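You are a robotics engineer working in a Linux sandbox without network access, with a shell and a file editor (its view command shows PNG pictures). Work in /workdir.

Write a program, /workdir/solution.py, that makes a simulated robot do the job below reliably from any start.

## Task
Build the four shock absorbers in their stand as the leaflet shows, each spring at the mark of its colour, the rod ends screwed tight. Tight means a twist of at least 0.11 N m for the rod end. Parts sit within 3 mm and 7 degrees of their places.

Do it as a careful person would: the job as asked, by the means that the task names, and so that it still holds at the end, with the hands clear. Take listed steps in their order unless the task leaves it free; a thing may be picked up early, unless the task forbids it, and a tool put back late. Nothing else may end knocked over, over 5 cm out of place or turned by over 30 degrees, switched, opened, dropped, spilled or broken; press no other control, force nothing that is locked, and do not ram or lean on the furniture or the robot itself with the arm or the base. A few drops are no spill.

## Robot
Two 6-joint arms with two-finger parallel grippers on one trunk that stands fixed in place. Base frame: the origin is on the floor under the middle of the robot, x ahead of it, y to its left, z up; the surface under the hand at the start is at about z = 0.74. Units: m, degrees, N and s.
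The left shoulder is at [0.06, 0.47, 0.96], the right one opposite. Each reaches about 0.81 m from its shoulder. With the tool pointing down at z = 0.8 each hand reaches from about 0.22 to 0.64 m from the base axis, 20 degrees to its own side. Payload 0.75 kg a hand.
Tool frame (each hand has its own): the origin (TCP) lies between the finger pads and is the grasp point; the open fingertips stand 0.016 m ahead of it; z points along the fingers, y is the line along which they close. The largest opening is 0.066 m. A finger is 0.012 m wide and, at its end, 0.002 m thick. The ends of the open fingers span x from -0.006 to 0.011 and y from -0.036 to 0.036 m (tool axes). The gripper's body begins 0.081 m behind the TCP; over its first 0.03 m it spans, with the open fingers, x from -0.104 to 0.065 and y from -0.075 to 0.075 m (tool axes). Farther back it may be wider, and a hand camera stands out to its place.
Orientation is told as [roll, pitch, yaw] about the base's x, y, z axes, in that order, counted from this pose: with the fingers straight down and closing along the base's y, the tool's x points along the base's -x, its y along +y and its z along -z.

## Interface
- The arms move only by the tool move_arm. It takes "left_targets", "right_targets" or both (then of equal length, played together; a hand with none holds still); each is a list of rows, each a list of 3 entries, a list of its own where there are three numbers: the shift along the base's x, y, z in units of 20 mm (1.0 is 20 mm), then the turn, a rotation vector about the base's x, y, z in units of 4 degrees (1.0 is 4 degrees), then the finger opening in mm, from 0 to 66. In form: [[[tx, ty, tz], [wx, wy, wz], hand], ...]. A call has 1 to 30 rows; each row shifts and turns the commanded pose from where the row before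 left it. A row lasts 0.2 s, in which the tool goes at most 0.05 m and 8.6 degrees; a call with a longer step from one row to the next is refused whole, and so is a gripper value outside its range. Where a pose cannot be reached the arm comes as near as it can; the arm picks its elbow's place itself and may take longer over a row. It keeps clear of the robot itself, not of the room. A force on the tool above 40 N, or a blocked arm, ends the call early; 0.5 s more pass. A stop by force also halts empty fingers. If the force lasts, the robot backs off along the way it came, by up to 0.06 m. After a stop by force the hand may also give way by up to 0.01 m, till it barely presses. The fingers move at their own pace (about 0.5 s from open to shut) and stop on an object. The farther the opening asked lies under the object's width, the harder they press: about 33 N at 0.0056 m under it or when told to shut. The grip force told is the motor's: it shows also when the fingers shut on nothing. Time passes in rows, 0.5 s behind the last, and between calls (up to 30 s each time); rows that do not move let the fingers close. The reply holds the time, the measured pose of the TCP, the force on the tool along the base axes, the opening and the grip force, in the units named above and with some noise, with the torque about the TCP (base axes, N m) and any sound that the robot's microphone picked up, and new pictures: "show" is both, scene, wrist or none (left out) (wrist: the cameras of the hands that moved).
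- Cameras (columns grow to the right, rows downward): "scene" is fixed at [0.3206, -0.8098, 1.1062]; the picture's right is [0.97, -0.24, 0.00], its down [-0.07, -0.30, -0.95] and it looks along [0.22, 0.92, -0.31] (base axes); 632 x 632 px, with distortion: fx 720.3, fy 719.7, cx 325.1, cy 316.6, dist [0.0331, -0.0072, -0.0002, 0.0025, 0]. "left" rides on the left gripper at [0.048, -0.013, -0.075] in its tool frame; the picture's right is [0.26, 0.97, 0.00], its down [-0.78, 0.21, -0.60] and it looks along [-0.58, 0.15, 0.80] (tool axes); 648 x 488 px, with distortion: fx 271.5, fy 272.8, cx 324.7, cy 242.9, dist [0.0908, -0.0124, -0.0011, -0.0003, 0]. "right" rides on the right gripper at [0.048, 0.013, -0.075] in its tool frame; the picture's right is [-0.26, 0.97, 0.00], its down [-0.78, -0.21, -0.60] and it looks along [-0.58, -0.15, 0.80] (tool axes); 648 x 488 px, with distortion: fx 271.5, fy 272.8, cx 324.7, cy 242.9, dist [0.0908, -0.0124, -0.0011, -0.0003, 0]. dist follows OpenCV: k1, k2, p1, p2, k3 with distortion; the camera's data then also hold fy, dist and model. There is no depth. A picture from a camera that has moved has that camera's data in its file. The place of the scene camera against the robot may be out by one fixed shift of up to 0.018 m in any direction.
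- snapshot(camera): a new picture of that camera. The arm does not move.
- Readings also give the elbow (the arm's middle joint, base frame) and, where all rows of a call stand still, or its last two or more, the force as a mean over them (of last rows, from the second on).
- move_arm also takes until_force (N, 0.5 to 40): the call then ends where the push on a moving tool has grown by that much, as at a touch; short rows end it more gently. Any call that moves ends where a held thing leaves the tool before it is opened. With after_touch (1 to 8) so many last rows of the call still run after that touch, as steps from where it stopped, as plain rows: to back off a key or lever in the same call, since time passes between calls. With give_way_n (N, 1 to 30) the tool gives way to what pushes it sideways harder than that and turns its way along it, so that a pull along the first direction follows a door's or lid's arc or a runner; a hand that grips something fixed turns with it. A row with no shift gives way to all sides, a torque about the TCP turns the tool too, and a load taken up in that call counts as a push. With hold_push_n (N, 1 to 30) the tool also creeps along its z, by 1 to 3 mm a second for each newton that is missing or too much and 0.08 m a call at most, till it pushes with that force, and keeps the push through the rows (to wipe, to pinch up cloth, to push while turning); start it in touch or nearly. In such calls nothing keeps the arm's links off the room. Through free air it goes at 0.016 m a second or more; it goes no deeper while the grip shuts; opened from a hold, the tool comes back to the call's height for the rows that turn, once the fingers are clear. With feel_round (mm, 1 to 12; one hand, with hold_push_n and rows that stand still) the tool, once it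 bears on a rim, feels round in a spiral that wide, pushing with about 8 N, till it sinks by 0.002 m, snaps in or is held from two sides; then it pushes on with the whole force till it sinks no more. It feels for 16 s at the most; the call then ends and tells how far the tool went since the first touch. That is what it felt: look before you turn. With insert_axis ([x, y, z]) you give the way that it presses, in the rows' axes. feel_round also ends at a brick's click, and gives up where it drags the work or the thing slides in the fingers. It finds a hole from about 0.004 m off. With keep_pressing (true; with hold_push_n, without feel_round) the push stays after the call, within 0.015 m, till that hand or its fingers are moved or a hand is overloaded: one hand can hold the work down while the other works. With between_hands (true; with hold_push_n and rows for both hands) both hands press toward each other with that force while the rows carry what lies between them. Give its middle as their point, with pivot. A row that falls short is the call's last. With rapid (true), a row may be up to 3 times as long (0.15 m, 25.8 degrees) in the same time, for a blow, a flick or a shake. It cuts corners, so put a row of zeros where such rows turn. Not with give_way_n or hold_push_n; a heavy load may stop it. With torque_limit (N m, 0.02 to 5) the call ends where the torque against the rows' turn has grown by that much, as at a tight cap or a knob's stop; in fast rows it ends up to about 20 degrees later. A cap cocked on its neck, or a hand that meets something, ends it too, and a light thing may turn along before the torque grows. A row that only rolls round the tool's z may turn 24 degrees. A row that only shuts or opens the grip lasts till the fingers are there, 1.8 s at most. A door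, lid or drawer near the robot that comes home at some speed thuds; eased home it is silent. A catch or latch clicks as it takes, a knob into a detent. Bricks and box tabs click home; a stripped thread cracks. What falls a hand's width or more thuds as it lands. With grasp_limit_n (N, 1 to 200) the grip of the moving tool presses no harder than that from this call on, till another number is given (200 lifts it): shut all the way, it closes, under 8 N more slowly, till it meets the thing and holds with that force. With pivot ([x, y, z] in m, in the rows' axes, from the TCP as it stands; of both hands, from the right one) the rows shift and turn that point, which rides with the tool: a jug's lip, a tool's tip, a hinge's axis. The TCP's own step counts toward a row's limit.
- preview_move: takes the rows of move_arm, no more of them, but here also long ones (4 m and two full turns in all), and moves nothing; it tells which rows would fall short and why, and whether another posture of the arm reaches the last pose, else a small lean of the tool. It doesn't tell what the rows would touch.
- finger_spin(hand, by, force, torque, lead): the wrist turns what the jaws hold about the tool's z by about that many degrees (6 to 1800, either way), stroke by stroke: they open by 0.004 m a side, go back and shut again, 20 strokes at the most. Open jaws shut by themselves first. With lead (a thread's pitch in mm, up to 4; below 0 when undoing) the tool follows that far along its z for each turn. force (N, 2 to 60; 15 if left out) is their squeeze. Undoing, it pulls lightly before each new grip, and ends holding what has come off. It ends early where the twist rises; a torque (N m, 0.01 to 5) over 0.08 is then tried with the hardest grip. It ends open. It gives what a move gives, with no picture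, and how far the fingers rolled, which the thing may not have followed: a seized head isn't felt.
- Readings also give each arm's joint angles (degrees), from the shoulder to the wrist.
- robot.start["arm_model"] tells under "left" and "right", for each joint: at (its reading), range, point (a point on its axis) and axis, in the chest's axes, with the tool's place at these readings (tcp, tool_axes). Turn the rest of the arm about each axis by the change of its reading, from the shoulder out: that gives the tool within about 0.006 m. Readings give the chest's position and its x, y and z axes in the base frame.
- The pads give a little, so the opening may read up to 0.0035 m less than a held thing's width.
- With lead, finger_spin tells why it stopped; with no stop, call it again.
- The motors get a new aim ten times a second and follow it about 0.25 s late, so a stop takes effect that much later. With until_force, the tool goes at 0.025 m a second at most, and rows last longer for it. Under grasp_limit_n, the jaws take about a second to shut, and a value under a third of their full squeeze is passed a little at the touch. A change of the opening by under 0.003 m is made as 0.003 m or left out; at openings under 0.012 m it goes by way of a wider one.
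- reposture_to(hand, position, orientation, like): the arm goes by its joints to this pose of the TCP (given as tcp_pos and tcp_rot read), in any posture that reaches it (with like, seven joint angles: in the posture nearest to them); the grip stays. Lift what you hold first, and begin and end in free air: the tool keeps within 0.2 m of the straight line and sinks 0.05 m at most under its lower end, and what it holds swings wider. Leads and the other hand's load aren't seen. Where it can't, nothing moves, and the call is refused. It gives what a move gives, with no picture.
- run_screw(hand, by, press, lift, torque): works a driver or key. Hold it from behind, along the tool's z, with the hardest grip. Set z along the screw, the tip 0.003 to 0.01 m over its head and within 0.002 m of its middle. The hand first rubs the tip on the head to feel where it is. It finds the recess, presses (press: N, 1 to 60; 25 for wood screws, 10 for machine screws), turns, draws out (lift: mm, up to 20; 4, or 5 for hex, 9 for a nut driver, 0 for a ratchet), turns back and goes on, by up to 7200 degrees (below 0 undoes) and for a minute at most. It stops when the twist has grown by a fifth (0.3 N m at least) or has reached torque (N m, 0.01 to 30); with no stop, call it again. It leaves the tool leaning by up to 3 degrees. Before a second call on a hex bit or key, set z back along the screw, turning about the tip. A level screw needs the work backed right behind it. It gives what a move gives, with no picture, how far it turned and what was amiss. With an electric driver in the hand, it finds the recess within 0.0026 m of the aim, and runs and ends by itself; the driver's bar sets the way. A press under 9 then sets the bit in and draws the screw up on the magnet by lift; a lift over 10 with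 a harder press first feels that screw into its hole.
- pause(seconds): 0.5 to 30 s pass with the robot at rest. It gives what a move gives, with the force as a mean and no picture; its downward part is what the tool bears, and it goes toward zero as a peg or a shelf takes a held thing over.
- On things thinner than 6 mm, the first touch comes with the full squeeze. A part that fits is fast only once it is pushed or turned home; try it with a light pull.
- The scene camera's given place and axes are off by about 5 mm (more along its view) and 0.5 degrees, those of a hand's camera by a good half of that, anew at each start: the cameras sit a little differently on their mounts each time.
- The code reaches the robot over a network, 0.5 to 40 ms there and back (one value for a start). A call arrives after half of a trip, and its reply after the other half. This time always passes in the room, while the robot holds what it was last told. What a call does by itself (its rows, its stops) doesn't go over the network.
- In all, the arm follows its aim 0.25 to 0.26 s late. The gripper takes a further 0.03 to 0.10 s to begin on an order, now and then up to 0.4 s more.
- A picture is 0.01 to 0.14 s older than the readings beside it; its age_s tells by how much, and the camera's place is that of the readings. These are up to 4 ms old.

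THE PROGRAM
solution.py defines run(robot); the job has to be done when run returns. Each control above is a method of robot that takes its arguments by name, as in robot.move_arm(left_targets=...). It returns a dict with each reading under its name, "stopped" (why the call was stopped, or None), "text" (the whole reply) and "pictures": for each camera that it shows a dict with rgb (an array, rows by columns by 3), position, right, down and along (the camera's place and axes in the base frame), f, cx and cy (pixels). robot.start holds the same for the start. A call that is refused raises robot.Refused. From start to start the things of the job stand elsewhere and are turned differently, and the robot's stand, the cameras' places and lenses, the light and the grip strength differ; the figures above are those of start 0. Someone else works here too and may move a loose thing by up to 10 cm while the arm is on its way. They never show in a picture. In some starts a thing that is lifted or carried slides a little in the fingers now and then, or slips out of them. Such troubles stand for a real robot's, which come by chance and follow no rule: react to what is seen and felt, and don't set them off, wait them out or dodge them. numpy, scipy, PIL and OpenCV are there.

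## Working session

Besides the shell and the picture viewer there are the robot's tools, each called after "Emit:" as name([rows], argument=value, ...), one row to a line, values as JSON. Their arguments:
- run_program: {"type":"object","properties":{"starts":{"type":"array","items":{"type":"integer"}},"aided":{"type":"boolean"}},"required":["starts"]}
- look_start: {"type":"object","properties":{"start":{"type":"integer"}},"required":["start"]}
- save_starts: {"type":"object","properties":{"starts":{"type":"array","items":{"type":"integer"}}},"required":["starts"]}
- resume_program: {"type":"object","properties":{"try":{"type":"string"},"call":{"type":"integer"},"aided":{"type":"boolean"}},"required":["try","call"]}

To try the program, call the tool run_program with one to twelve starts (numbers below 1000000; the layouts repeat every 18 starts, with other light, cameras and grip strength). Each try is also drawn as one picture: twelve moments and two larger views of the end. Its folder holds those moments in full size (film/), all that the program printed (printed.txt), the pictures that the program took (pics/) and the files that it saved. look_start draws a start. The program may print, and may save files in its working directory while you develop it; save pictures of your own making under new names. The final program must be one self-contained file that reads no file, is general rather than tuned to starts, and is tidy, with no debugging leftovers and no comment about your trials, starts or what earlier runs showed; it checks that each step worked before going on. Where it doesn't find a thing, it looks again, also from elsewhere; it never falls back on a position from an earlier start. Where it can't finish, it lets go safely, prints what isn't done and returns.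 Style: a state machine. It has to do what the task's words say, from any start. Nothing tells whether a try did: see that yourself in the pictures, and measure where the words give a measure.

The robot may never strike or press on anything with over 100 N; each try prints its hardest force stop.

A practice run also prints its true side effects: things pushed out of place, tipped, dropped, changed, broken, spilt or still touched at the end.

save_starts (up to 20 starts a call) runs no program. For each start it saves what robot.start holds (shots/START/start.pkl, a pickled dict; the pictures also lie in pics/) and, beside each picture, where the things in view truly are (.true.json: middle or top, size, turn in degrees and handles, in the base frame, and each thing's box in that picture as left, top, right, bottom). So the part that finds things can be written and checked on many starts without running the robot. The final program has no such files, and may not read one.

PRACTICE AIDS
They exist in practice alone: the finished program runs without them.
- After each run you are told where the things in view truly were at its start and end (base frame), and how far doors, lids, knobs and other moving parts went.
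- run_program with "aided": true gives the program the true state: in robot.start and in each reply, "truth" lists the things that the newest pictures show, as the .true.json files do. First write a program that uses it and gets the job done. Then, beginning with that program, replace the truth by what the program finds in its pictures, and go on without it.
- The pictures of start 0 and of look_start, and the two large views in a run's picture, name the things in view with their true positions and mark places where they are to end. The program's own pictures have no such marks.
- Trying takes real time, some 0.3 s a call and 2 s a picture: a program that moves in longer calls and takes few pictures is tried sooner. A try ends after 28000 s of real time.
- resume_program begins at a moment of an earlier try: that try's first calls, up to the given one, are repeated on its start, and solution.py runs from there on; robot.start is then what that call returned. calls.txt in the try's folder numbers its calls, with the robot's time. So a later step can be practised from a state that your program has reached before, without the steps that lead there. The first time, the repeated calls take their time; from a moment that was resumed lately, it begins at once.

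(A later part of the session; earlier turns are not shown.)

```bash
cd /workdir; cat src/30_arm.py
```

```text
# ---------------------------------------------------------------- arms

SHOULDER = (60.0, 470.0, 960.0)
ELBOW = (59.5, 0.0, 300.0)
FOREARM, HAND = 300.0, 199.7
JOINT_LOW = np.array([-170.0, -95, 30, -168, 10, -170])
JOINT_HIGH = np.array([170.0, 67.5, 170, 168, 120, 170])
COMMAND_LOW = np.array([-174.0, -103, 16, -174, 3, -174])
COMMAND_HIGH = np.array([174.0, 69.5, 177, 174, 125, 174])
SAG = np.array([0, 1.25, 1.1, 6.0, 7.0, 0])
FRICTION = np.array([0.12, 0.8, 0.46, 0.2, 0.26, 0.15])
RUN_UP = np.array([0.3, 0.9, 0.5, 0.45, 0.45, 0.4])
ROW_SHIFT, ROW_TURN, CALL_ROWS = 45.0, 8.0, 30
WIDEST = 66.0
NOMINAL_MOUNT = np.array([[-0.2560, -0.7756, -0.5770, 48.3], [0.9667, -0.2055, -0.1527, 12.8],
                          [-0.0005, -0.5969, 0.8023, -74.7], [0, 0, 0, 1]])
FINGER_TIP = 15.9
FINGER_BLADE = Solid([(-0.7, 0, FINGER_TIP), (9.5, 0, FINGER_TIP), (-0.7, 2, FINGER_TIP), (9.5, 2, FINGER_TIP),
                      (15.4, 2.5, -15), (15.4, 15.1, -15), (-13, 15, -15), (-28, 6, -58), (-28, 24, -58),
                      (24, 5, -58), (24, 24, -58)])
FINGER_KNUCKLE = drum(12, 2, 22, 10).at(shift(22, 0, -45) @ rx(-90))
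MIRROR = np.diag([1.0, -1, 1, 1])
HAND_BODY = [box((-32, 30), (-75, 75), (-100, -60)), box((28, 66), (-25, 25), (-97, -75)),
             Solid([(x, y, z) for x, z in ((-100, -98), (-110, -120), (-65, -139), (-30, -135), (-30, -115))
                    for y in (-25, 25)]), box((-36, 36), (-38, 38), (-225, -100))]
TRUNK_EDGE = np.array([174.0, 840.0])


def finger_solids(opening):
    return [solid.at(side @ shift(0, opening / 2, 0))
            for side in (np.eye(4), MIRROR) for solid in (FINGER_BLADE, FINGER_KNUCKLE)]


HAND_POINTS = np.vstack([(solid.corners[:, None] + solid.corners).reshape(-1, 3) / 2 for solid in HAND_BODY]
                        + [solid.corners for solid in finger_solids(WIDEST)[::2]])
HAND_POINTS = np.unique(HAND_POINTS, axis=0)


def finger_outline(opening):
    half = Outline.join([
        Outline.line((-0.72, 0.08, FINGER_TIP), (-20.8, 5.55, -40), 26, (-1, -1, 0), LIGHTER),
        Outline.line((0.5, 0.08, FINGER_TIP), (8.5, 0.08, FINGER_TIP), 7, (0, -1, 0.5), LIGHTER),
        Outline.line((9.5, 0.58, FINGER_TIP), (15.4, 15.1, -15), 18, (1, 0.5, 1), LIGHTER)]).at(shift(0, opening / 2, 0))
    return Outline.join([half, half.at(MIRROR)])


def links(sign, joints):
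    """Frames of the shoulder, the elbow, the wrist and the tool in the base frame."""
    q = np.moveaxis(np.asarray(joints, float), -1, 0)
    shoulder = shift(SHOULDER[0], -sign * SHOULDER[1], SHOULDER[2]) @ rz(sign * q[0]) @ ry(q[1])
    elbow = shoulder @ shift(*ELBOW) @ ry(q[2])
    wrist = elbow @ shift(0, 0, FOREARM) @ rz(sign * q[3]) @ ry(q[4])
    return shoulder, elbow, wrist, wrist @ rz(sign * q[5]) @ shift(0, 0, HAND)


def joints_for(sign, tool):
    """Joint angles, elbow up and wrist bent forward, for tool poses in the base frame; NaN out of reach."""
    wrist = tool[..., :3, 3] - HAND * tool[..., :3, 2] - [SHOULDER[0], -sign * SHOULDER[1], SHOULDER[2]]
    upper, crank = np.hypot(ELBOW[0], ELBOW[2]), np.arctan2(ELBOW[0], ELBOW[2])
    cosine = (length(wrist) ** 2 - upper ** 2 - FOREARM ** 2) / (2 * upper * FOREARM)
    bend = np.arccos(np.where(abs(cosine) <= 1, cosine, np.nan))
    waist = np.degrees(np.arctan2(wrist[..., 1], wrist[..., 0]))
    lift = np.degrees(np.arctan2(length(wrist[..., :2]), wrist[..., 2]) - crank
                      - np.arctan2(FOREARM * np.sin(bend), upper + FOREARM * cosine))
    elbow = np.degrees(bend + crank)
    rest = ry(-lift - elbow) @ rz(-waist) @ tool
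    return np.stack([sign * waist, lift, elbow, sign * np.degrees(np.arctan2(rest[..., 1, 2], rest[..., 0, 2])),
                     np.degrees(np.arccos(np.clip(rest[..., 2, 2], -1, 1))),
                     sign * np.degrees(np.arctan2(rest[..., 2, 1], -rest[..., 2, 0]))], -1)


def weight_levers(sign, joints):
    """Lever of the arm's own weight on each joint, in m of the hand's weight."""
    shoulder, elbow, wrist, tool = links(sign, joints)
    s, e, w = shoulder[..., :3, 3], elbow[..., :3, 3], wrist[..., :3, 3]
    hand, fore, upper = w + 90 * tool[..., :3, 2], (e + w) / 2, (s + e) / 2

    def lever(point, origin, axis):
        return (np.cross(point - origin, -UP) * axis).sum(-1) / 1000

    pitch = shoulder[..., :3, 1]
    none = np.zeros(s.shape[:-1])
    return np.stack([none, lever(hand, s, pitch) + 0.9 * lever(fore, s, pitch) + 0.8 * lever(upper, s, pitch),
                     lever(hand, e, pitch) + 0.9 * lever(fore, e, pitch), sign * lever(hand, w, elbow[..., :3, 2]),
                     lever(hand, w, wrist[..., :3, 1]), none], -1)


def hanging(heading, tilt, roll=0):
    """Tool orientation with the fingers tilted from straight down toward the heading."""
    return rz(heading) @ ry(180 - np.asarray(tilt)) @ rz(roll)


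class Calibration:
    """Where the tool truly is for given joint readings, learnt from the camera's views of the stand.

    The unknowns are the joints' offsets, their give under the arm's weight, the base's place and the tool's.
    """
    DOUBT = np.array([1.5, 1.5, 1.5, 4, 4, 3] + [0.01, 1.5, 1.5, 4, 4, 0.01]
                     + [40, 40, 3, 0.15, 0.15, 1.5] + [1.5, 1.5, 2.5, 0.3, 0.3, 0.3])

    def __init__(self, sign, base):
        self.sign, self.base = sign, base
        self.values = np.zeros(len(self.DOUBT))
        self.sightings = []

    def tool(self, joints, values=None):
        values = self.values if values is None else values
        true = joints + values[:6] + values[6:12] * weight_levers(self.sign, joints)
        return twist(values[12:18]) @ self.base @ links(self.sign, true)[3] @ twist(values[18:])

    def joints(self, tool):
        values = self.values
        true = joints_for(self.sign, inverse(twist(values[12:18]) @ self.base) @ tool @ inverse(twist(values[18:])))
        read = true - values[:6]
        for _ in range(2):
            read = true - values[:6] - values[6:12] * weight_levers(self.sign, read)
        return read

    def learn(self, joints, tool, spread):
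        """Add a measured tool pose; sightings from postures like this one count the most."""
        self.sightings = self.sightings[:8] + self.sightings[8:][-30:] + [(joints, tool, spread)]
        postures, tools, spreads = (np.array(column) for column in zip(*self.sightings))
        far = 1 - np.exp(-length((postures - joints) * [1, 1, 1, 0.4, 0.4, 0.4]) / 25)
        slack = (0.15 + 0.55 * far)[:, None] * [1, 1, 1, 0.3, 0.3, 0.3]
        whiten = np.linalg.inv(np.linalg.cholesky(spreads + slack[:, None] ** 2 * np.eye(6)))

        def misses(values):
            return (whiten @ gap(self.tool(postures, values), tools)[..., None])[..., 0]

        for step in range(3 if len(postures) < 8 else 1):
            miss = misses(self.values)
            trust = np.repeat(1 / (1 + (length(miss) / 6) ** 2), 6) if len(postures) > 3 else np.ones(miss.size)
            slopes = np.stack([(miss - misses(self.values + 0.01 * e)).ravel() / 0.01
                               for e in np.eye(len(self.values))], 1)
            weight = slopes.T @ (slopes * trust[:, None]) + np.diag(self.DOUBT ** -2.0)
            self.values = self.values + np.linalg.solve(
                weight, slopes.T @ (miss.ravel() * trust) - self.values / self.DOUBT ** 2)


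class Blocked(Exception):
    """The robot ended a move early."""


class Arm:
    """One arm, moved in the world frame with the lag of its joints made good."""

    def __init__(self, robot, name, base):
        self.robot, self.name = robot, name
        self.sign = 1 if name == "right" else -1
        self.model = Calibration(self.sign, base)
        self.mount = NOMINAL_MOUNT if self.sign > 0 else MIRROR @ NOMINAL_MOUNT @ np.diag([-1.0, 1, 1, 1])
        self.trim = np.zeros((2, 6))
        self.asked = WIDEST
        self.read(robot.start)
        self.command = self.joints.copy()

    def read(self, reply):
        self.reply = reply
        pose = shift(*np.array(reply[self.name + "_tcp_pos"]) * 1000)
        pose[:3, :3] = Rotation.from_euler("xyz", reply[self.name + "_tcp_rot"], degrees=True).as_matrix()
        self.joints = joints_for(self.sign, pose @ ry(180))
        if np.isnan(self.joints).any():
            self.joints = np.delete(reply[self.name + "_joint angles"], 2)
        self.opening = reply[self.name + "_grip_width"] * 1000

    @property
    def tool(self):
        return self.model.tool(self.joints)

    def can_reach(self, joints):
        return ((joints > JOINT_LOW) & (joints < JOINT_HIGH)).all(-1)

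    def trunk_room(self, joints):
        """Room to spare between the hand and the robot's own cross bar."""
        points = carry(links(self.sign, joints)[3], HAND_POINTS)
        return length(np.maximum(points[..., ::2] - TRUNK_EDGE, 0)).min(-1) - 14

    def reposture(self, joints):
        """Go by the robot's own planner, after which the commanded pose is known exactly."""
        pose = links(self.sign, joints)[3] @ ry(180)
        angles = Rotation.from_matrix(pose[:3, :3]).as_euler("xyz", degrees=True)
        self.read(self.robot.reposture_to(hand=self.name, position=(pose[:3, 3] / 1000).tolist(),
                                          orientation=angles.tolist(), like=np.insert(joints, 2, 0).tolist()))
        self.command = np.array(joints, float)

    def lag(self, joints, way):
        """How far the command has to lead a joint that is moving the given way."""
        return way * FRICTION - SAG * weight_levers(self.sign, joints) + np.where(way > 0, *self.trim)

    def follow(self, path, rest=0, picture=False, gain=0.4, **options):
        """Lead the joints along a path, one row to each of its points."""
        commands, reached, lead = [self.command], self.joints.copy(), self.command - self.joints
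        way = np.zeros(6)
        for joints in path:
            moving = abs(joints - reached) > 0.02
            way = np.where(moving, np.sign(joints - reached), way)
            reached = np.where(moving, joints, reached)
            commands.append(reached + np.where(way == 0, lead, self.lag(reached, way)))
        commands[1:] = np.clip(commands[1:], COMMAND_LOW, COMMAND_HIGH)
        self.play(np.array(commands), rest, picture, **options)
        surprise = (self.command - self.joints - self.lag(self.joints, way)) * abs(way)
        surprise /= max(1.0, abs(surprise).max() / 0.8)
        self.trim = np.clip(self.trim + gain * surprise * np.where([way > 0, way < 0], 1, 0.6), -1.5, 1.5)

    def play(self, commands, rest, picture=False, **options):
        """Send commanded joint angles as rows, split where a row would be too long."""
        poses = links(self.sign, commands)[3]
        steps = gap(poses[:-1], poses[1:]) if len(poses) > 1 else np.zeros((0, 6))
        rows = []
        for step in steps:
            pieces = int(max(length(step[:3]) / 49.5, length(step[3:]) / 8.5)) + 1
            rows += [[(step[:3] / pieces / 20).tolist(), (step[3:] / pieces / 4).tolist(), self.asked]] * pieces
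        rows += [[[0, 0, 0], [0, 0, 0], self.asked]] * rest
        self.command = commands[-1]
        if len(steps):
            options.setdefault("give_way_n", 30)
        self.send(rows, picture, **options)

    def send(self, rows, picture=False, **options):
        for first in range(0, len(rows), CALL_ROWS):
            if picture and first + CALL_ROWS >= len(rows):
                options["show"] = "wrist"
            self.read(self.robot.move_arm(**{self.name + "_targets": rows[first:first + CALL_ROWS]}, **options))
            if self.reply["stopped"]:
                self.command = self.joints + self.lag(self.joints, np.ones(6)) - FRICTION
                raise Blocked(self.reply["stopped"])
            if self.name + " hand out of reach" in self.reply["text"]:
                self.command = self.joints + self.lag(self.joints, np.ones(6)) - FRICTION
                raise Blocked("out of reach")

    def paced(self, path, fastest=1.0):
        """A finely divided joint path resampled to rows that start and end gently."""
        poses = links(self.sign, path)[3]
        steps = gap(poses[:-1], poses[1:])
        cost = np.maximum.reduce([length(steps[:, :3]) / ROW_SHIFT, length(steps[:, 3:]) / ROW_TURN,
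                                  abs(np.diff(path, axis=0)).max(1) / 12]) / fastest
        clock = np.r_[0, np.cumsum(cost + 1e-9)]
        rows = np.r_[0.45, np.ones(max(int(np.ceil(clock[-1] - 1.2)), 0)), 0.55, 0.2]
        ticks = np.cumsum(rows) / rows.sum() * clock[-1]
        return np.stack([np.interp(ticks, clock, column) for column in path.T], 1)

    def straight(self, goal, start=None):
        """Joint path that takes the tool straight to a pose."""
        start = self.tool if start is None else start
        vector = gap(start, goal)
        count = int(max(length(vector[:3]) / 5, length(vector[3:]) / 2)) + 2
        return self.model.joints(np.array([nudged(start, vector * t) for t in np.linspace(0, 1, count)]))

    def slide(self, goal, speed=15.0, **options):
        """Move the tool straight to a pose, by about so many mm a row."""
        path = self.straight(goal)
        if np.isnan(path).any():
            raise Blocked("out of reach")
        self.follow(self.paced(path, speed / ROW_SHIFT), **options)

    def land(self, goal, point=(0, 0, 0), tolerance=0.4, tries=5):
        """Put a point of the tool where it is in the goal pose; says whether that worked.

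        Every try ends with each joint moving as it will in a descent, so that its friction repeats itself.
        """
        joints = self.model.joints(goal)
        way = np.where(self.model.joints(raised(goal, -5)) > joints, 1.0, -1.0)
        if np.isnan(joints).any():
            raise Blocked("out of reach")
        for attempt in range(tries):
            self.follow([joints - way * RUN_UP * share for share in (1, 1, 0.4, 0.1, 0)], rest=1, gain=0.7 if attempt else 0.9)
            error = carry(self.tool, point) - carry(goal, point)
            if length(error[:2]) < tolerance * (1 + 0.15 * attempt) and abs(error[2]) < 1.2 + 0.3 * attempt:
                return True
        return False

    def sink(self, depth, speed=2.0, **options):
        """Go straight down with the joints' lag left as it is; gives how far the tool really went."""
        start = self.tool
        rows = int(np.ceil(abs(depth) / speed))
        path = self.model.joints(np.array([raised(start, -step) for step in np.linspace(0, depth, rows + 1)]))
        if np.isnan(path).any():
            raise Blocked("out of reach")
        self.play(np.clip(self.command + path - path[0], COMMAND_LOW, COMMAND_HIGH), 1, **options)
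        return start[2, 3] - self.tool[2, 3]

    def relax(self):
        """Put the command in the middle of the joints' friction, so that the arm does not creep."""
        self.play(np.array([self.command, self.joints + (self.lag(self.joints, 1) + self.lag(self.joints, -1)) / 2]), 0)

    def roll(self, degrees, step=23.0, rest=0, **options):
        """Turn the last joint alone, clockwise as the tool looks."""
        count = int(np.ceil(abs(degrees) / step))
        turn = links(self.sign, self.command)[3][:3, 2] * degrees / count / 4
        self.command = self.command + np.r_[np.zeros(5), self.sign * degrees]
        self.send([[[0, 0, 0], turn.tolist(), self.asked]] * count + [[[0, 0, 0], [0, 0, 0], self.asked]] * rest,
                  give_way_n=30, **options)

    def grip(self, opening, force=None, picture=False):
        self.asked = float(np.clip(opening, 0, WIDEST))
        options = {"grasp_limit_n": force} if force else {}
        self.play(self.command[None], 1, picture, **options)

    def view(self, picture=None):
        """The hand camera's picture that came with the last reply, or a new one."""
        picture = picture or (self.reply.get("pictures") or {}).get(self.name)
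        if picture is None:
            self.play(self.command[None], 1, True)
            picture = self.reply["pictures"][self.name]
        tool = self.tool
        return View(picture, tool @ self.mount, [solid.at(tool) for solid in finger_solids(self.opening)])

    def find_mount(self, view):
        """Measure where the camera sits on the hand by the outline of the open fingers."""
        outline = finger_outline(self.opening)
        own = View({"rgb": view.rgb, "f": view.focal[0], "fy": view.focal[1], "cx": view.centre[0],
                    "cy": view.centre[1], "dist": view.lens}, self.mount)
        own.rgb = 60 * np.log(view.rgb + 20)

        def visible(pose):
            placed = outline.at(pose @ shift(*-self.mount[:3, 3]))
            return placed[own.shows(placed.points)]

        fit = fit_outline(own, visible, Fit(shift(*self.mount[:3, 3]), [4, 4, 4, 0.3, 0.3, 0.3]), (24, 20, 12, 6, 3), 8)
        own.rgb = view.rgb
        fit = fit_outline(own, visible, Fit(fit.pose, [2, 2, 2, 0.3, 0.3, 0.3]), (2, 2))
        if fit.found > 50:
            self.mount = inverse(fit.pose @ shift(*-self.mount[:3, 3])) @ self.mount
        return fit.found > 50
```

```bash
cd /workdir; cat src/40_stand.py src/45_shapes.py src/50_parts.py
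```

```text
# ---------------------------------------------------------------- the stand

BOARD_HEIGHT = 749.0
PLATE_TOP, BLOCK_TOP = 8.2, 20.8
SLOTS = (-72.0, -24.0, 24.0, 72.0)
LABEL_X, LABEL_Y = (-38.75, -21.6), (6.0, 90.0)
STAND_BLOCK = box((-17.45, 17.45), (-97.5, 97.5), (0, BLOCK_TOP))
STAND_PLATE = box((-41.1, 40.8), (-103.9, 103.9), (0, PLATE_TOP))
STAND_OUTLINE = Outline.join(
    [Outline.rectangle(LABEL_X, LABEL_Y, PLATE_TOP, (28, 8), (0, 0.5, 0.5)),
     Outline.rectangle(LABEL_X, (-LABEL_Y[1], -LABEL_Y[0]), PLATE_TOP, (28, 8), (0, 0, 1)),
     Outline.rectangle((-41.1, 40.8), (-103.9, 103.9), PLATE_TOP, (40, 16), (0, 0, -1)),
     Outline.rectangle((-17.45, 17.45), (-97.5, 97.5), BLOCK_TOP, (40, 8), DARKER)]
    + [Outline.rectangle((-4.1, 4.1), (y - 6.55, y + 6.55), BLOCK_TOP, (5, 3), LIGHTER) for y in SLOTS])


def search_labels(view, reach, turns):
    """Match the red and the yellow mark against the picture laid flat; gives a score and the stand's pose."""
    cell = 2.0
    smooth = cv2.GaussianBlur(view.rgb, (0, 0), 1) + 8
    red = np.clip(np.log(smooth[..., 0] / smooth[..., 1]) - 0.3, 0, 0.8)
    yellow = np.clip(np.log(smooth[..., 1] / smooth[..., 2]) - 0.6, 0, 0.8) * (red < 0.2)
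    ticks = np.arange(-reach - 120, reach + 121, cell)
    grid = np.stack(np.meshgrid(ticks, ticks, [PLATE_TOP], indexing="ij"), -1)[:, :, 0]
    pixels = view.project(grid)
    inside = ((pixels > 0) & (pixels < view.rgb.shape[1::-1])).all(-1)
    flats = [sample(layer, pixels) * inside for layer in (red, yellow)]
    ticks = np.arange(-120, 121, cell)
    patch = np.stack(np.meshgrid(ticks, ticks, [0], indexing="ij"), -1)[:, :, 0]
    best = (-np.inf, None)
    for turn, size in itertools.product(turns, (0.88, 1.0, 1.13)):
        own = carry(rz(-turn), patch) / size
        scores = []
        for flat, side in zip(flats, (1, -1)):
            outside = np.maximum(abs(own[..., 0] - np.mean(LABEL_X)) - np.ptp(LABEL_X) / 2,
                                 abs(side * own[..., 1] - np.mean(LABEL_Y)) - np.ptp(LABEL_Y) / 2)
            inner, rim = outside < 0, (outside > 1) & (outside < 8)
            kernel = (inner / inner.sum() - rim / rim.sum()).astype(np.float32)
            scores.append(cv2.matchTemplate(flat.astype(np.float32), kernel, cv2.TM_CCORR))
        score = np.minimum(*scores) + 0.5 * sum(scores)
        i, j = np.unravel_index(np.argmax(score), score.shape)
        if score[i, j] > best[0]:
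            place = np.array([i * cell - reach, j * cell - reach, 0])
            best = (score[i, j], shift(*(view.eye + (place - view.eye) / size)) @ rz(turn))
    return best


def fit_stand(view, guess, radii, others=()):
    def visible(pose):
        outline = STAND_OUTLINE.at(pose)
        outline = outline[~STAND_BLOCK.at(pose).hides(view.eye, outline.points, -0.2)]
        return outline[view.shows(outline.points, others, 2.0)]

    return fit_outline(view, visible, guess, radii)


def sight_stand(arm, view, guess, radii, others=()):
    """Take the camera's pose from the stand's edges and teach it to the arm's model."""
    fit = fit_stand(view, guess, radii, others)
    if fit.found < 70 or fit.share < 0.4:
        return False
    view.move_to(inverse(fit.pose) @ view.pose)
    tool = view.pose @ inverse(arm.mount)
    lever = np.eye(6)
    lever[:3, 3:] = np.radians(np.cross(np.eye(3), tool[:3, 3])).T
    arm.model.learn(arm.joints, tool, 2 * lever @ fit.spread @ lever.T)
    return True


# ---------------------------------------------------------------- shapes of parts

EDGE_COLOURS = {"dark": LIGHTER, "blue": (0.8, 0, -0.5), "red": (0, 1, 0), "yellow": (0, 0, 1)}


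def fill(canvas, corners, tone):
    cv2.fillConvexPoly(canvas, cv2.convexHull(np.int32(corners * 16)), tone, cv2.LINE_8, 4)


def circle_outline(radius, z, count, colour):
    points = ring_points(radius, z, count)
    radial = ring_points(1, 0, count)
    return Outline(points, np.cross(UP, radial), radial, colour)


class Round:
    """A round piece along the z axis of its own pose: painted or bare steel, bored, or with a brass ring."""

    def __init__(self, radius, low, high, pose=np.eye(4), bore=0.0, ring=0.0, painted=True, open_face=None):
        self.radius, self.ends, self.pose, self.bore, self.ring = radius, (low, high), pose, bore, ring
        self.painted, self.open_face, self.backward = painted, open_face, inverse(pose)
        self.middle = carry(pose, (0, 0, (low + high) / 2))
        self.rims = carry(pose, np.vstack([ring_points(r, z, 20) for r in (radius, bore or ring) for z in self.ends]))

    def draw(self, canvas, cells, eye):
        rims = cells(self.rims).astype(np.float32).reshape(4, -1, 2)
        layer = np.zeros(canvas.shape, np.uint8)
        fill(layer, rims[:2].reshape(-1, 2), 1)
        if self.bore:
            area, hole = cv2.intersectConvexConvex(cv2.convexHull(rims[2]), cv2.convexHull(rims[3]))
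            if area > 4:
                fill(layer, hole[:, 0] * 0.9 + hole[:, 0].mean(0) * 0.1, 0)
        canvas[layer > 0] = self.painted
        if self.ring:
            fill(canvas, rims[2 + int(carry(self.backward, eye)[2] > 0)], 0)

    def blocks(self, eye, points):
        """Which lines of sight meet the piece, before the points or behind them."""
        origin = carry(self.backward, eye)
        ways = carry(self.backward, points) - origin
        span = np.sort((np.array(self.ends)[:, None] - origin[2]) / (ways[:, 2] + 1e-9), 0)
        nearest = np.clip(-(ways[:, :2] @ origin[:2]) / (ways[:, :2] ** 2).sum(1), *span)
        radii = length(origin[:2] + np.vstack([span, nearest])[..., None] * ways[:, :2])
        return (radii[2] < self.radius) & (radii.max(0) >= self.bore)

    def edges(self, eye, colour):
        """Edges that may lie on the silhouette, and edges on the face that is toward the eye."""
        eye = carry(self.backward, eye)
        colour = colour if self.painted else ANY
        count = int(self.radius * 4) + 8
        rims = [circle_outline(self.radius, z, count, colour) for z in self.ends]
        outer = rims + [circle_outline(self.bore, z, int(self.bore * 3) + 4, colour) for z in self.ends if self.bore > 3]
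        if length(eye[:2]) > self.radius + 1:
            spread = np.degrees(np.arccos(self.radius / length(eye[:2])))
            for side in (-spread, spread):
                foot = carry(rz(side), unit(eye * [1, 1, 0])) * self.radius
                outer.append(Outline.line(foot + UP * self.ends[0], foot + UP * self.ends[1],
                                          int((self.ends[1] - self.ends[0]) / 1.6), unit(foot), colour))
        inner, near = [], int(eye[2] > np.mean(self.ends))
        if abs(unit(eye - UP * self.ends[near])[2]) > 0.3:
            if self.ring:
                inner.append(circle_outline(self.ring, self.ends[near], 16, (-1, -0.5, 0)))
            if self.open_face == near:
                crease = circle_outline(self.radius, self.ends[near], count, (0, 0, -1))
                inner += [crease[(unit(eye - crease.points) * crease.outward).sum(1) > 0.2],
                          circle_outline(self.bore, self.ends[near], 16, (0, 0, 1))]
        return Outline.join(outer).at(self.pose), [outline.at(self.pose) for outline in inner]


class Body:
    """A shape made of round pieces."""
    faintest = 0.8

    def __init__(self, *pieces):
        self.pieces = pieces
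        painted = np.vstack([piece.rims for piece in pieces if piece.painted])
        self.middle = (painted.min(0) + painted.max(0)) / 2
        self.reach = length(painted - self.middle).max()

    def draw(self, canvas, cells, eye):
        for piece in sorted(self.pieces, key=lambda piece: -length(piece.middle - eye)):
            piece.draw(canvas, cells, eye)

    @staticmethod
    def soften(image):
        return cv2.GaussianBlur(image, (0, 0), 0.8)

    def outline(self, eye, colour):
        outer, inner = zip(*(piece.edges(eye, colour) for piece in self.pieces))
        outer = Outline.join(outer)
        across = unit(np.cross(outer.along, outer.points - eye))
        free = [~np.any([piece.blocks(eye, outer.points + side * across) for piece in self.pieces], 0)
                for side in (0.15, -0.15)]
        outer.outward = across * np.where(free[0], 1, -1)[:, None]
        return Outline.join([outer[free[0] != free[1]]] + sum(inner, []))


class Coil:
    """A helix whose end turns are wound close."""
    faintest = 0.4

    def __init__(self, radius, height, wire, turns, closed):
        angle = np.linspace(0, turns, 18 * turns + 1)
        z = wire / 2 + np.interp(angle, [0, closed, turns - closed, turns],
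                                 [0, closed * wire, height - wire - closed * wire, height - wire])
        self.line = np.c_[radius * np.cos(2 * np.pi * angle), radius * np.sin(2 * np.pi * angle), z]
        self.wire, self.middle = wire, np.array([0, 0, height / 2])
        self.reach = length(self.line - self.middle).max()

    def draw(self, canvas, cells, eye):
        cv2.polylines(canvas, [np.int32(cells(self.line) * 16)], False, 1.0, 1, cv2.LINE_8, 4)

    @staticmethod
    def soften(image):
        return np.minimum(2.5 * cv2.GaussianBlur(image, (0, 0), 2.0), 1)

    def outline(self, eye, colour):
        along = unit(np.gradient(self.line, axis=0))
        across = unit(np.cross(along, self.line - eye))
        return Outline.join([Outline(self.line + side * across * self.wire / 2, along, side * across, colour)
                             for side in (1, -1)])


# ---------------------------------------------------------------- the bench

BOARD_X, BOARD_Y = (-186.0, 140.0), (-300.0, 300.0)
TABLE_X, TABLE_Y, TABLE_TOP = (-230.0, 230.0), (-600.0, 600.0), -9.0
PEGS = [(65.6, -135.0 - 48 * i) for i in range(4)]
PINS = [(-94.4, -135.0 - 48 * i) for i in range(4)]
RACK_X, RACK_Y, RACK_HEIGHT = (-21.0, 7.5), [135.0 + 48 * i for i in range(4)], 17.0
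RACK = box((RACK_X[0] - 3, RACK_X[1] + 3), (RACK_Y[0] - 17, RACK_Y[-1] + 17), (0, 10))
LEAFLET = Solid([(x, y, z) for x, z in ((186, TABLE_TOP), (400, TABLE_TOP), (290, 280)) for y in (-225, 225)])
TOY = box((160, 400), (255, 480), (TABLE_TOP, 120))


def ground_at(points, margin=0.0):
    """Height of the board or the table under the points."""
    x, y = points[..., 0], points[..., 1]
    on_board = (x > BOARD_X[0] - margin) & (x < BOARD_X[1] + margin) & (abs(y) < BOARD_Y[1] + margin)
    return np.where(on_board, 0.0, TABLE_TOP)


def ball_chain(start, end, radius):
    """A rod as a row of balls (x, y, z, radius), which is how obstacles are kept."""
    count = int(length(np.subtract(end, start)) / max(radius, 4)) + 2
    return np.c_[np.linspace(start, end, count), np.full(count, radius)]


def upright_chain(low, high, radius):
    return ball_chain((0, 0, low), (0, 0, high), radius)


def balls_at(pose, balls):
    return np.c_[carry(pose, balls[:, :3]), balls[:, 3]]


FIXED_BALLS = np.vstack(
    [ball_chain((x, -90, 12), (x, 90, 12), 9.5) for x in (-9, 9)]
    + [ball_chain((x, -98, 1), (x, 98, 1), 7.5) for x in (-35, 35)]
    + [[(x, y, 5.5, 9)] for x, y in PEGS] + [[(x, y, 3, 2)] for x, y in PINS]
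    + [ball_chain((x, RACK_Y[0] - 13, 3), (x, RACK_Y[-1] + 13, 3), 5) for x in RACK_X]
    + [[(x, y + side, 12, 2.5)] for x in RACK_X for y in RACK_Y for side in (-11, 11)])


# ---------------------------------------------------------------- kinds of parts

PAD = np.array([(-0.7, 0, FINGER_TIP), (9.5, 0, FINGER_TIP), (15.4, 0, -15), (-11.8, 0, -15)])


def pads_around(tilt, camera_above, dip):
    """Pose of a tilted tool whose pads are centred on the origin and reach that far below it."""
    turned = hanging(0, tilt, 180 * camera_above)
    corners = carry(turned, PAD)
    sides = np.roll(corners, 1, 0) - corners
    level = corners[:, 2].min() + dip
    share = (level - corners[:, 2]) / (sides[:, 2] + 1e-9)
    crossings = (corners[:, 0] + share * sides[:, 0])[(share >= 0) & (share <= 1)]
    return shift(-crossings.mean(), 0, -level) @ turned


class Rest:
    """A way in which a part lies on a flat top, and the grasps for it (tool poses in the part's frame).

    The part is taken at the contact height of its axis, which is lift above the top. The headings are
    those that look different.
    """

    def __init__(self, tilt, lift, contact, dip, headings=(0,), roll=0):
        self.tilt, self.contact, self.headings = tilt, contact, headings
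        self.standing = tilt % 180 == 0
        self.pose = shift(0, 0, lift) @ ry(tilt) @ rz(roll) @ shift(0, 0, -contact)
        tilts = (0, 10, 18, 26, 33, 40, 47) if self.standing else (-48, -40, -32, -26, -20, -10, 0, 10, 20, 30, 40, 48)
        self.grasps = np.array([inverse(self.pose) @ raised(pads_around(lean, above, dip), lift)
                                for lean in tilts for above in (0, 1)])


class Kind:
    """A kind of part. Its frame has the origin under its foot and z up, as it stands in the finished job.

    Heights in the stand: seat is where the foot ends, entry where it first meets something narrow.
    """

    def __init__(self, name, paints, shape, height, width, seat, entry, squeeze, balls, rests, reversible=False):
        self.name, self.paints, self.shape, self.height, self.width = name, paints, shape, height, width
        self.seat, self.entry, self.squeeze = seat, entry, squeeze
        self.balls, self.rests, self.reversible = balls, rests, reversible
        self.grasps = np.concatenate([rest.grasps for rest in rests])
        self.rest_of_grasp = np.array([index for index, rest in enumerate(rests) for _ in rest.grasps])


def eye_at(height):
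    return Round(6, -3.5, 3.5, shift(0, 0, height) @ ry(90), ring=3.5)


DAMPER = Kind(
    "damper", ("blue",),
    Body(eye_at(6), Round(4.5, 9, 12.5), Round(12, 12.5, 22.5), Round(8.65, 22.5, 58, painted=False),
         Round(1.5, 62, 105, painted=False)),
    height=105, width=17.3, seat=9.5, entry=21.0, squeeze=25,
    balls=np.vstack([[(0, 0, 6, 6)], np.c_[ring_points(7, 17.5, 8), np.full(8, 5.6)],
                     upright_chain(27, 54, 9), upright_chain(63, 103, 2)]),
    rests=[Rest(94.8, 10.3, 43, 6, range(0, 360, 15))])
COLLAR = Kind(
    "collar", ("dark",), Body(Round(12, 0, 9, bore=9.5)),
    height=9, width=24.0, seat=32.0, entry=70.0, squeeze=14, balls=np.c_[ring_points(8, 4.5, 8), np.full(8, 5.0)],
    rests=[Rest(0, 5, 5, 4.0), Rest(90, 12, 4.5, 4, range(0, 180, 15))], reversible=True)
SPRING = Kind(
    "spring", ("red", "yellow"), Coil(10.35, 58, 1.3, 10, 0.93),
    height=58, width=23.0, seat=41.0, entry=70.0, squeeze=12, balls=upright_chain(9, 49, 12.5),
    rests=[Rest(0, 47, 47, 7), Rest(90, 11.5, 42, 6, range(0, 180, 12))], reversible=True)
CUP = Kind(
    "cup", ("blue",), Body(Round(9, 0, 7, bore=2.25, open_face=0), Round(12, 7, 14, bore=2.25, open_face=1)),
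    height=14, width=24.0, seat=93.0, entry=115.0, squeeze=16, balls=np.c_[ring_points(6, 8, 8), np.full(8, 6.6)],
    rests=[Rest(0, 10.5, 10.5, 5.5), Rest(62, 12.2, 10.5, 4.5, range(0, 360, 20)), Rest(180, 4.5, 9.5, 3.6)])
ROD_END = Kind(
    "rod end", ("dark",), Body(Round(5, 0, 12.5), eye_at(18)),
    height=24, width=12.0, seat=107.0, entry=115.0, squeeze=20, balls=upright_chain(4, 18, 6),
    rests=[Rest(0, 18, 18, 4.5, range(0, 180, 30)), Rest(97, 5.5, 7.5, 4.4, range(0, 360, 15)),
           Rest(86.8, 5.4, 7.5, 4.4, range(0, 360, 15), roll=90)])
KINDS = (DAMPER, COLLAR, SPRING, CUP, ROD_END)
SHOCK_TOP = DAMPER.seat + DAMPER.height


class Part:
    def __init__(self, kind, paint, pose, rest=None):
        self.kind, self.paint, self.pose, self.rest = kind, paint, pose, rest

    def at(self, pose):
        return Part(self.kind, self.paint, pose, self.rest)

    @property
    def middle(self):
        return carry(self.pose, self.kind.shape.middle)

    @property
    def tilt(self):
        return angle_between(self.pose[:3, 2], UP)

    @property
    def balls(self):
        return balls_at(self.pose, self.kind.balls)

    @property
    def reversed_pose(self):
        return self.pose @ shift(0, 0, self.kind.height) @ rx(180)
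```

```bash
cd /workdir; cat src/60_plan.py src/70_sight.py src/80_job.py
```

```text
# ---------------------------------------------------------------- planning

BODY_MARGIN = 5.0
AMPLE = 20.0
TURNS = np.arange(0, 360, 7.5)
NO_BALLS = np.zeros((0, 4))


def clearance(tools, opening, balls, load=NO_BALLS, tip_allowance=0.0):
    """Room to spare for the hand, and for balls that ride with it, at each of the tool poses."""
    shape = tools.shape[:-2]
    tools = tools.reshape(-1, 4, 4)
    bodies = [(solid, 0.0) for solid in finger_solids(opening)] + [(solid, BODY_MARGIN) for solid in HAND_BODY]
    room = np.full(len(tools), AMPLE)
    backward = inverse(tools)
    for solid, margin in bodies:
        corners = carry(tools, solid.corners)
        above = corners[..., 2] - ground_at(corners, 3)
        above = np.where((solid.corners[:, 2] > 0) & (above > 0), above + tip_allowance, above)
        before = np.minimum(LEAFLET.distance(corners), TOY.distance(corners))
        room = np.minimum(room, np.minimum(above, before).min(-1) - margin)
        low, high = corners.min(1) - AMPLE - margin, corners.max(1) + AMPLE + margin
        which, ball = np.nonzero((balls[:, 2] + balls[:, 3] > low[:, 2:]) & (room > 0)[:, None])
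        near = np.maximum(low[which] - balls[ball, :3], balls[ball, :3] - high[which]).max(1) < balls[ball, 3]
        which, ball = which[near], ball[near]
        local = carry(backward[which], balls[ball, None, :3])[:, 0]
        np.minimum.at(room, which, solid.distance(local) - balls[ball, 3] - margin)
    for point, radius in zip(load[:, :3], load[:, 3]):
        places = carry(tools, point[None])
        room = np.minimum.reduce([room, (length(places - balls[:, :3]) - balls[:, 3]).min(1) - radius,
                                  (places[..., 2] - ground_at(places))[:, 0] - radius])
    return room.reshape(shape)


def joint_comfort(joints):
    """Zero for a posture well inside the arm's range, rising toward its ends, infinite outside."""
    inside = np.minimum(joints - JOINT_LOW, JOINT_HIGH - joints)
    cost = (np.clip(1 - inside / [20, 8, 22, 20, 12, 15], 0, 1) ** 2 * [1, 2, 4, 1, 3, 1]).sum(-1)
    return np.where((inside > [0, 0.5, 3, 3, 2, 3]).all(-1), cost, np.inf)


def rate_poses(arm, tools, rises, opening, balls):
    """Cost and joint angles of tool poses that are approached from straight above."""
    stack = np.array([raised(tools, rise) for rise in rises])
    joints = arm.model.joints(stack)
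    cost = joint_comfort(joints).max(0)
    cost[(abs(np.diff(joints, axis=0)) > 45).any((0, -1)) | (tools[..., 2, 2] > -0.15)] = np.inf
    room = np.full(cost.shape, AMPLE)
    for poses, postures in zip(stack, joints):
        usable = np.isfinite(cost) & (room > 0.5)
        room[usable] = np.minimum.reduce([room[usable], clearance(poses[usable], opening, balls, tip_allowance=AMPLE),
                                          arm.trunk_room(postures[usable]) + 2])
    return cost + np.where(room > 0.5, 6 * np.exp(-np.maximum(room, 0) / 4), np.inf), joints[-1]


def route(arm, goal, balls, load):
    """Joint path to a posture, arched high enough to pass over everything; None if there is none."""
    time = np.linspace(0, 1, 49)[:, None]
    arch = np.sin(np.pi / 2 * np.clip(np.minimum(time, 1 - time) / 0.35, 0, 1))
    best = (-np.inf, None)
    for lift, fold in ((0, 0), (4, 0), (9, 0), (15, 0), (14, 14), (23, 0), (25, 20), (34, 0), (40, 25)):
        share = time ** 2 * (3 - 2 * time) if lift else time
        path = arm.joints + share * (goal - arm.joints) + arch * [0, -lift, fold, 0, 0, 0]
        room = np.minimum(clearance(arm.model.tool(path), max(arm.opening, arm.asked), balls, load), arm.trunk_room(path) + 12)
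        ramps = [min(end, 10) - 1.5 + np.cumsum(np.r_[0, length(np.diff(links(arm.sign, way)[3][:, :3, 3], axis=0))]) / 6
                 for end, way in ((room[0], path), (room[-1], path[::-1]))]
        spare = (room - np.minimum(np.minimum(ramps[0], ramps[1][::-1]), 16)).min()
        if spare >= 0:
            return path
        if room.min() > 0 and spare > best[0]:
            best = (spare, path)
    return best[1]


def viewpoint(arm, point, distance, slope, balls, avoid=()):
    """Posture from which the camera sees a point, with its line of sight about that far from upright."""
    sight = unit(np.array([-0.3, -0.1 * arm.sign, 1]))
    heading, tilt, roll = (grid.ravel() for grid in np.meshgrid(np.arange(0, 360, 15), np.arange(0, 71, 10),
                                                                np.arange(-150, 181, 30)))
    tools = hanging(heading, tilt, roll)
    ways = tools[:, :3, :3] @ sight
    tools[:, :3, 3] = point - distance * ways - tools[:, :3, :3] @ arm.mount[:3, 3]
    joints = arm.model.joints(tools)
    cost = (joint_comfort(joints) + ((angle_between(ways, -UP) - slope) / 14) ** 2
            + np.nan_to_num(abs(joints - arm.joints).max(1)) / 60)
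    for way in avoid:
        cost += 8 * (angle_between(ways, way) < 25)
    shortlist = np.argsort(cost)[:60]
    shortlist = shortlist[np.isfinite(cost[shortlist])]
    room = np.minimum(clearance(tools[shortlist], WIDEST, balls), arm.trunk_room(joints[shortlist]) + 8)
    shortlist = shortlist[room > 15]
    return joints[shortlist[0]] if len(shortlist) else None


# ---------------------------------------------------------------- finding parts

BOARD_COLOUR = np.array([170.0, 130, 76])
BOARD_GRID = box_corners(np.arange(-170, 131, 15), np.arange(-285, 286, 15), [0])
TABLE_GRID = np.stack(np.meshgrid(np.arange(*TABLE_X, 2.0), np.arange(*TABLE_Y, 2.0), [5.0]), -1)[:, :, 0]
SCENERY = [STAND_PLATE, STAND_BLOCK, TOY, LEAFLET]
HALO = 4
SURE = 0.8


def ramp(values, low, high):
    return np.clip((values - low) / (high - low), 0, 1)


def standing_out(layer, size):
    """By how much the patches narrower than so many pixels exceed their surroundings."""
    return np.minimum(cv2.morphologyEx(layer, cv2.MORPH_TOPHAT, np.ones((int(size) | 1,) * 2, np.uint8)), layer + 0.13)


class Painting:
    """How strongly each pixel of a view shows each paint, and which pixels look at the open bench."""

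    def __init__(self, view, scenery=SCENERY):
        self.view = view
        height, width = view.rgb.shape[:2]
        pixels = np.stack(np.meshgrid(np.arange(1.5, width, 4), np.arange(1.5, height, 4)), -1)
        ground = view.on_level(pixels, TABLE_TOP)
        clear = (ground[:, 0] > TABLE_X[0]) & (ground[:, 0] < TABLE_X[1] + 40) & (abs(ground[:, 1]) < TABLE_Y[1])
        for solid in view.screens + list(scenery):
            clear[clear] = ~solid.hides(view.eye, ground[clear], 1.5)
        self.clear = np.float32(cv2.resize(np.float32(clear.reshape(pixels.shape[:2])), (width, height)) > 0.8)
        board = BOARD_GRID[view.shows(BOARD_GRID, scenery)]
        wood = np.median(sample(view.rgb, view.project(board)), 0) if len(board) > 25 else BOARD_COLOUR
        levels = cv2.GaussianBlur(view.rgb, (0, 0), 0.7) / np.float32(wood) + np.float32([0.1, 0.12, 0.18])
        red, green, blue = np.moveaxis(np.log(levels), -1, 0) * self.clear
        scale = view.focal[0] / max(view.eye[2], 70)
        self.paints = {"blue": ramp(blue - red, 0.6, 0.95),
                       "red": ramp(standing_out(red - green, 40 * scale), 0.25, 0.65),
                       "yellow": ramp(standing_out(green - blue, 40 * scale), 0.2, 0.55),
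                       "dark": ramp(standing_out(-red, 22 * scale), 0.4, 0.95) * ramp(blue - red, -0.15, 0.1)}
        self.paints["dark"] *= 1 - cv2.dilate(ramp(blue - red, 0.8, 1.1), np.ones((3, 3), np.uint8))

    def seeds(self):
        """Places on the bench where a paint gathers, with a rank that favours near and upright sight."""
        near = length(TABLE_GRID[:, 0, 1:2] - self.view.eye[1]) < 330
        grid = TABLE_GRID[near]
        pixels = self.view.project(grid)
        inside = np.float32(((pixels > 0) & (pixels < self.clear.shape[::-1])).all(-1))
        for paint, layer in self.paints.items():
            blur = 5 if paint in SPRING.paints else 3
            flat = cv2.GaussianBlur(sample(layer, pixels) * inside, (0, 0), blur)
            for place in grid[(flat == cv2.dilate(flat, np.ones((4 * blur + 1,) * 2))) & (flat > 0.5 / blur)]:
                slope = angle_between(self.view.eye - place, UP)
                if slope < 60:
                    yield length(self.view.eye - place) * (1 + slope / 60), paint, place

    def match(self, part, poses, slide):
        """Slide a part's silhouettes over the picture; gives each one's likeness, share in sight and middle."""
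        shape, eye = part.kind.shape, self.view.eye
        middle = carry(poses[0], shape.middle)
        distance, ahead = length(middle - eye), unit(middle - eye)
        right = unit(np.cross(ahead, self.view.pose[:3, 1]))
        axes = np.array([right, np.cross(ahead, right), ahead])
        half = int(shape.reach * 1.1) + HALO + 2
        ticks = np.arange(-half - slide, half + slide + 1.0)
        pixels = self.view.project(middle + axes[0] * ticks[:, None] + axes[1] * ticks[:, None, None])
        clear, paint = (cv2.remap(layer, np.float32(pixels), None, cv2.INTER_LINEAR)
                        for layer in (self.clear, self.paints[part.paint]))
        paint = shape.soften(paint)
        brush = cv2.getStructuringElement(cv2.MORPH_ELLIPSE, (2 * HALO + 1,) * 2)
        results = []
        for pose in poses:
            turn, origin = axes @ pose[:3, :3], axes @ (pose[:3, 3] - eye)

            def cells(points):
                local = points @ turn.T + origin
                return local[:, :2] / local[:, 2:] * distance + half

            drawn = np.zeros((2 * half + 1,) * 2, np.float32)
            shape.draw(drawn, cells, -origin @ turn)
            drawn = shape.soften(drawn)
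            common, own, other = (cv2.matchTemplate(image, pattern, cv2.TM_CCORR) for image, pattern in (
                (paint * clear, drawn), (clear, drawn ** 2), (paint ** 2 * clear, cv2.dilate(np.float32(drawn > 0.2), brush))))
            whole = (drawn ** 2).sum() + 1e-3
            gain = np.clip(common / (own + 1e-3), shape.faintest, 1)
            likeness = 2 * gain * common / (gain ** 2 * (own + 0.15 * (whole - own)) + other)
            row, column = np.unravel_index(np.argmax(likeness), likeness.shape)
            results.append((likeness[row, column], own[row, column] / whole,
                            middle + axes[0] * (column - slide) + axes[1] * (row - slide)))
        return [np.array(column) for column in zip(*results)]

    def guess(self, part, headings, place, slide):
        """The heading and the pose at which a resting part fits best near a line of sight, and its likeness."""
        likeness, share, middles = self.match(part, [resting_pose(part, heading, self.view.eye, place)
                                                     for heading in headings], slide)
        best = np.argmax(likeness * (share > 0.5))
        return likeness[best] * (share[best] > 0.5), part.at(resting_pose(part, headings[best], self.view.eye, middles[best]))


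def resting_pose(part, heading, eye, through):
    """Pose of a part at rest whose middle lies on the line of sight through a point."""
    def placed(pose):
        middle = carry(pose, part.kind.shape.middle)
        place = eye + (through - eye) * (middle[2] - eye[2]) / min(through[2] - eye[2], -1)
        return shift(*(place - middle)) @ pose, place

    pose, place = placed(rz(heading) @ part.rest.pose)
    if ground_at(place) < 0:
        return placed(raised(pose, TABLE_TOP))[0]
    if part.kind is DAMPER and RACK.distance(place * [1, 1, 0] + [35, 0, 5]) < 0 and pose[0, 2] > 0.9:
        return placed(raised(rz(heading) @ ry(90), RACK_HEIGHT))[0]
    return pose


def agreement(part, paintings):
    """The heading that the nearest views agree on, its likeness there, and those views, the clearest first."""
    middle, headings = part.middle, part.rest.headings
    around = middle + ring_points(0.5 * part.kind.shape.reach, 0, 8)
    ranks = [length(middle - other.view.eye) / (other.view.shows(around).mean() + 1e-6) ** 2 for other in paintings]
    nearest = [paintings[index] for index in np.argsort(ranks)[:3] if ranks[index] < 600]
    if not nearest:
        return 0.0, 0, []
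    poses = [resting_pose(part, heading, middle + 100 * UP, middle) for heading in headings]
    likeness, share, _ = (np.array(column) for column in zip(*(other.match(part, poses, 5) for other in nearest)))
    weight = share ** 3 * likeness ** 2 + 1e-6
    mean = (weight * likeness).sum(0) / (weight.sum(0) + 0.02)
    best = np.argmax(mean)
    return mean[best], headings[best], [nearest[index] for index in np.argsort(-weight[:, best]) if share[index, best] > 0.6]


def fit_part(view, part, doubt, roll, starts, radii, others=()):
    """The best of the edge fits that begin at the given changes of a part's pose.

    The doubt is that of a nudge; roll is the doubt about the part's own axis.
    """
    centre, colour = shift(*part.kind.shape.middle), EDGE_COLOURS[part.paint]
    along = np.outer(part.pose[:3, 2], part.pose[:3, 2])
    spread = np.diag(np.square(doubt, dtype=float))
    roll = 0.02 if part.kind in (COLLAR, CUP) else roll
    spread[3:, 3:] = (np.eye(3) - along) @ spread[3:, 3:] @ (np.eye(3) - along) + along * roll ** 2

    def visible(pose):
        pose = pose @ inverse(centre)
        outline = part.kind.shape.outline(carry(inverse(pose), view.eye), colour).at(pose)
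        behind = view.eye + (outline.points - view.eye) * 1.6
        return outline[view.shows(behind, margin=0.7) & view.shows(outline.points, others)]

    fits = [fit_outline(view, visible, Fit(part.pose @ centre @ start, spread), radii, swell=0.5) for start in starts]
    fit = max(fits, key=lambda fit: fit.found * fit.share)
    fit.pose = fit.pose @ inverse(centre)
    return fit


def fit_resting(view, part):
    """Sharpen the pose of a part that lies on the bench."""
    kind = part.kind
    near_edge = ground_at(part.middle, 16) != ground_at(part.middle, -5)
    lean = 10 if near_edge else 1.0 if part.rest.standing else 3
    roll = 30 if kind in (SPRING, DAMPER) else 12 if part.rest.standing else lean
    starts = {SPRING: rz(np.arange(0, 360, 60)), DAMPER: rx(np.arange(-12, 13, 6))}.get(kind, [np.eye(4)])
    scale = 270 / length(part.middle - view.eye)
    return fit_part(view, part, [4, 4, 3 if near_edge else 0.5, lean, lean, 10], roll, starts,
                    np.maximum(np.array([3, 2, 1.5, 1, 0.8]) * scale, 2))


def overlap(balls, others):
    """How deep two sets of balls reach into each other."""
    return (balls[:, None, 3] + others[:, 3] - length(balls[:, None, :3] - others[:, :3])).max(initial=-np.inf)


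def covers(part, eye, place):
    way = unit(place - eye)
    return (length(np.cross(part.balls[:, :3] - eye, way)) < part.balls[:, 3] + 5).any()


def identify(painting, paint, place, paintings, kinds=KINDS):
    """The part that best explains a patch of paint in all the views, and how sure that is."""
    guesses = [painting.guess(Part(kind, paint, None, rest), rest.headings, place, 22 if kind is SPRING else 12)
               for kind in kinds if paint in kind.paints for rest in kind.rests]
    least = max(0.6, max(likeness for likeness, _ in guesses) - 0.15)
    rated = [(*agreement(part, paintings), part) for likeness, part in guesses if likeness > least]
    least = max([0.7] + [entry[0] - 0.08 for entry in rated])
    best = (0.0, None)
    for likeness, heading, clearest, part in rated:
        if likeness < least or not clearest:
            continue
        parts = [other.guess(part, [heading], part.middle, 5)[1] for other in clearest[:2]]
        if part.kind is SPRING:
            sureness, part = likeness, parts[0]
        else:
            fits = [fit_resting(other.view, part) for other, part in zip(clearest, parts)]
            sureness = (likeness + min(sum(fit.found for fit in fits) / (0.85 * sum(fit.sought for fit in fits) + 5), 1.1)) / 2
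            part = part.at(max(fits, key=lambda fit: fit.found * fit.share).pose)
        sureness -= 0.02 * part.kind.rests.index(part.rest)
        if sureness > best[0]:
            best = (sureness, part)
            part.debug = (sureness, likeness, len(clearest), clearest[0])
    return best


def find_parts(paintings, known=()):
    """All parts beyond the known ones that the views show, the surest first."""
    found = []
    seeds = sorted(((*seed, painting) for painting in paintings for seed in painting.seeds()), key=lambda seed: seed[0])
    for _, paint, place, painting in seeds:
        parts = list(known) + [part for _, part in found]
        if any(covers(part, painting.view.eye, place) for part in parts
               if paint == part.paint or (paint == "dark" and part.kind in (DAMPER, CUP))):
            continue
        if paint == "dark" and RACK.hides(painting.view.eye, place[None], 4)[0]:
            continue
        sureness, part = identify(painting, paint, place, paintings)
        if sureness > SURE - 0.1:
            rivals = [entry for entry in found if overlap(part.balls, entry[1].balls) > 7]
            if all(sureness > entry[0] for entry in rivals) and all(overlap(part.balls, other.balls) < 7 for other in known):
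                found = [entry for entry in found if entry not in rivals] + [(sureness, part)]
    return [part for _, part in sorted(found, key=lambda entry: -entry[0])]


# ---------------------------------------------------------------- the job

STAND_GUESS = (465.0, 35.0, BOARD_HEIGHT)
PARKED = np.array([-10.0, 0, 95, 0, 80, 0])
CALIBRATION_VIEWS = ((30, 10, 0, 270), (65, 35, -30, 230), (10, 40, 30, 200), (40, 25, 60, 220), (45, 20, -70, 200))
SURVEY_POINTS = ((-110, 45), (90, 60), (90, 210), (70, 350), (-110, 340), (-110, 190))


class Builder:
    def __init__(self, robot):
        self.robot = robot
        self.arms = [Arm(robot, name, shift(*-np.array(STAND_GUESS))) for name in ("left", "right")]
        self.loose, self.built = [], []
        self.held = None

    def obstacles(self, but=None):
        return np.vstack([FIXED_BALLS] + [part.balls for part in self.loose + self.built if part is not but])

    def travel(self, arm, goal, **options):
        """Take an arm to a posture, with the other one parked out of its way."""
        for other in self.arms:
            if other is not arm and goal is not PARKED and abs(other.joints - PARKED).max() > 5:
                self.travel(other, PARKED)
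        path = route(arm, goal, self.obstacles(), NO_BALLS)
        if path is None:
            raise Blocked("no clear way")
        arm.follow(arm.paced(path), **options)

    def look_from(self, arm, posture):
        self.travel(arm, posture, rest=2, picture=True)
        return arm.view()

    def look_at(self, arm, point, distance, slope, avoid=()):
        posture = viewpoint(arm, np.array(point, float), distance, slope, self.obstacles(), avoid)
        return None if posture is None else self.look_from(arm, posture)

    def calibrate(self, arm):
        """Find the stand, then view it from several sides to learn the arm's errors."""
        for heading, tilt, roll, distance in CALIBRATION_VIEWS:
            tool = hanging(arm.sign * heading, tilt, arm.sign * roll)
            tool[:3, 3] = -tool[:3, :3] @ (arm.mount[:3, 3] + distance * unit(np.array([-0.25, -0.1 * arm.sign, 1])))
            view = self.look_from(arm, arm.model.joints(tool))
            if not arm.model.sightings:
                guess = Fit(search_labels(view, 110, np.arange(-9, 10, 3))[1], [8, 8, 20, 6, 6, 3])
            else:
                guess = Fit(np.eye(4), [8, 8, 8, 3, 3, 3])
            p0 = view.pose.copy()
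            ok = sight_stand(arm, view, guess, (10, 8, 6, 4, 2.5, 2))
            if not ok: print('nosight', end=' ')
```

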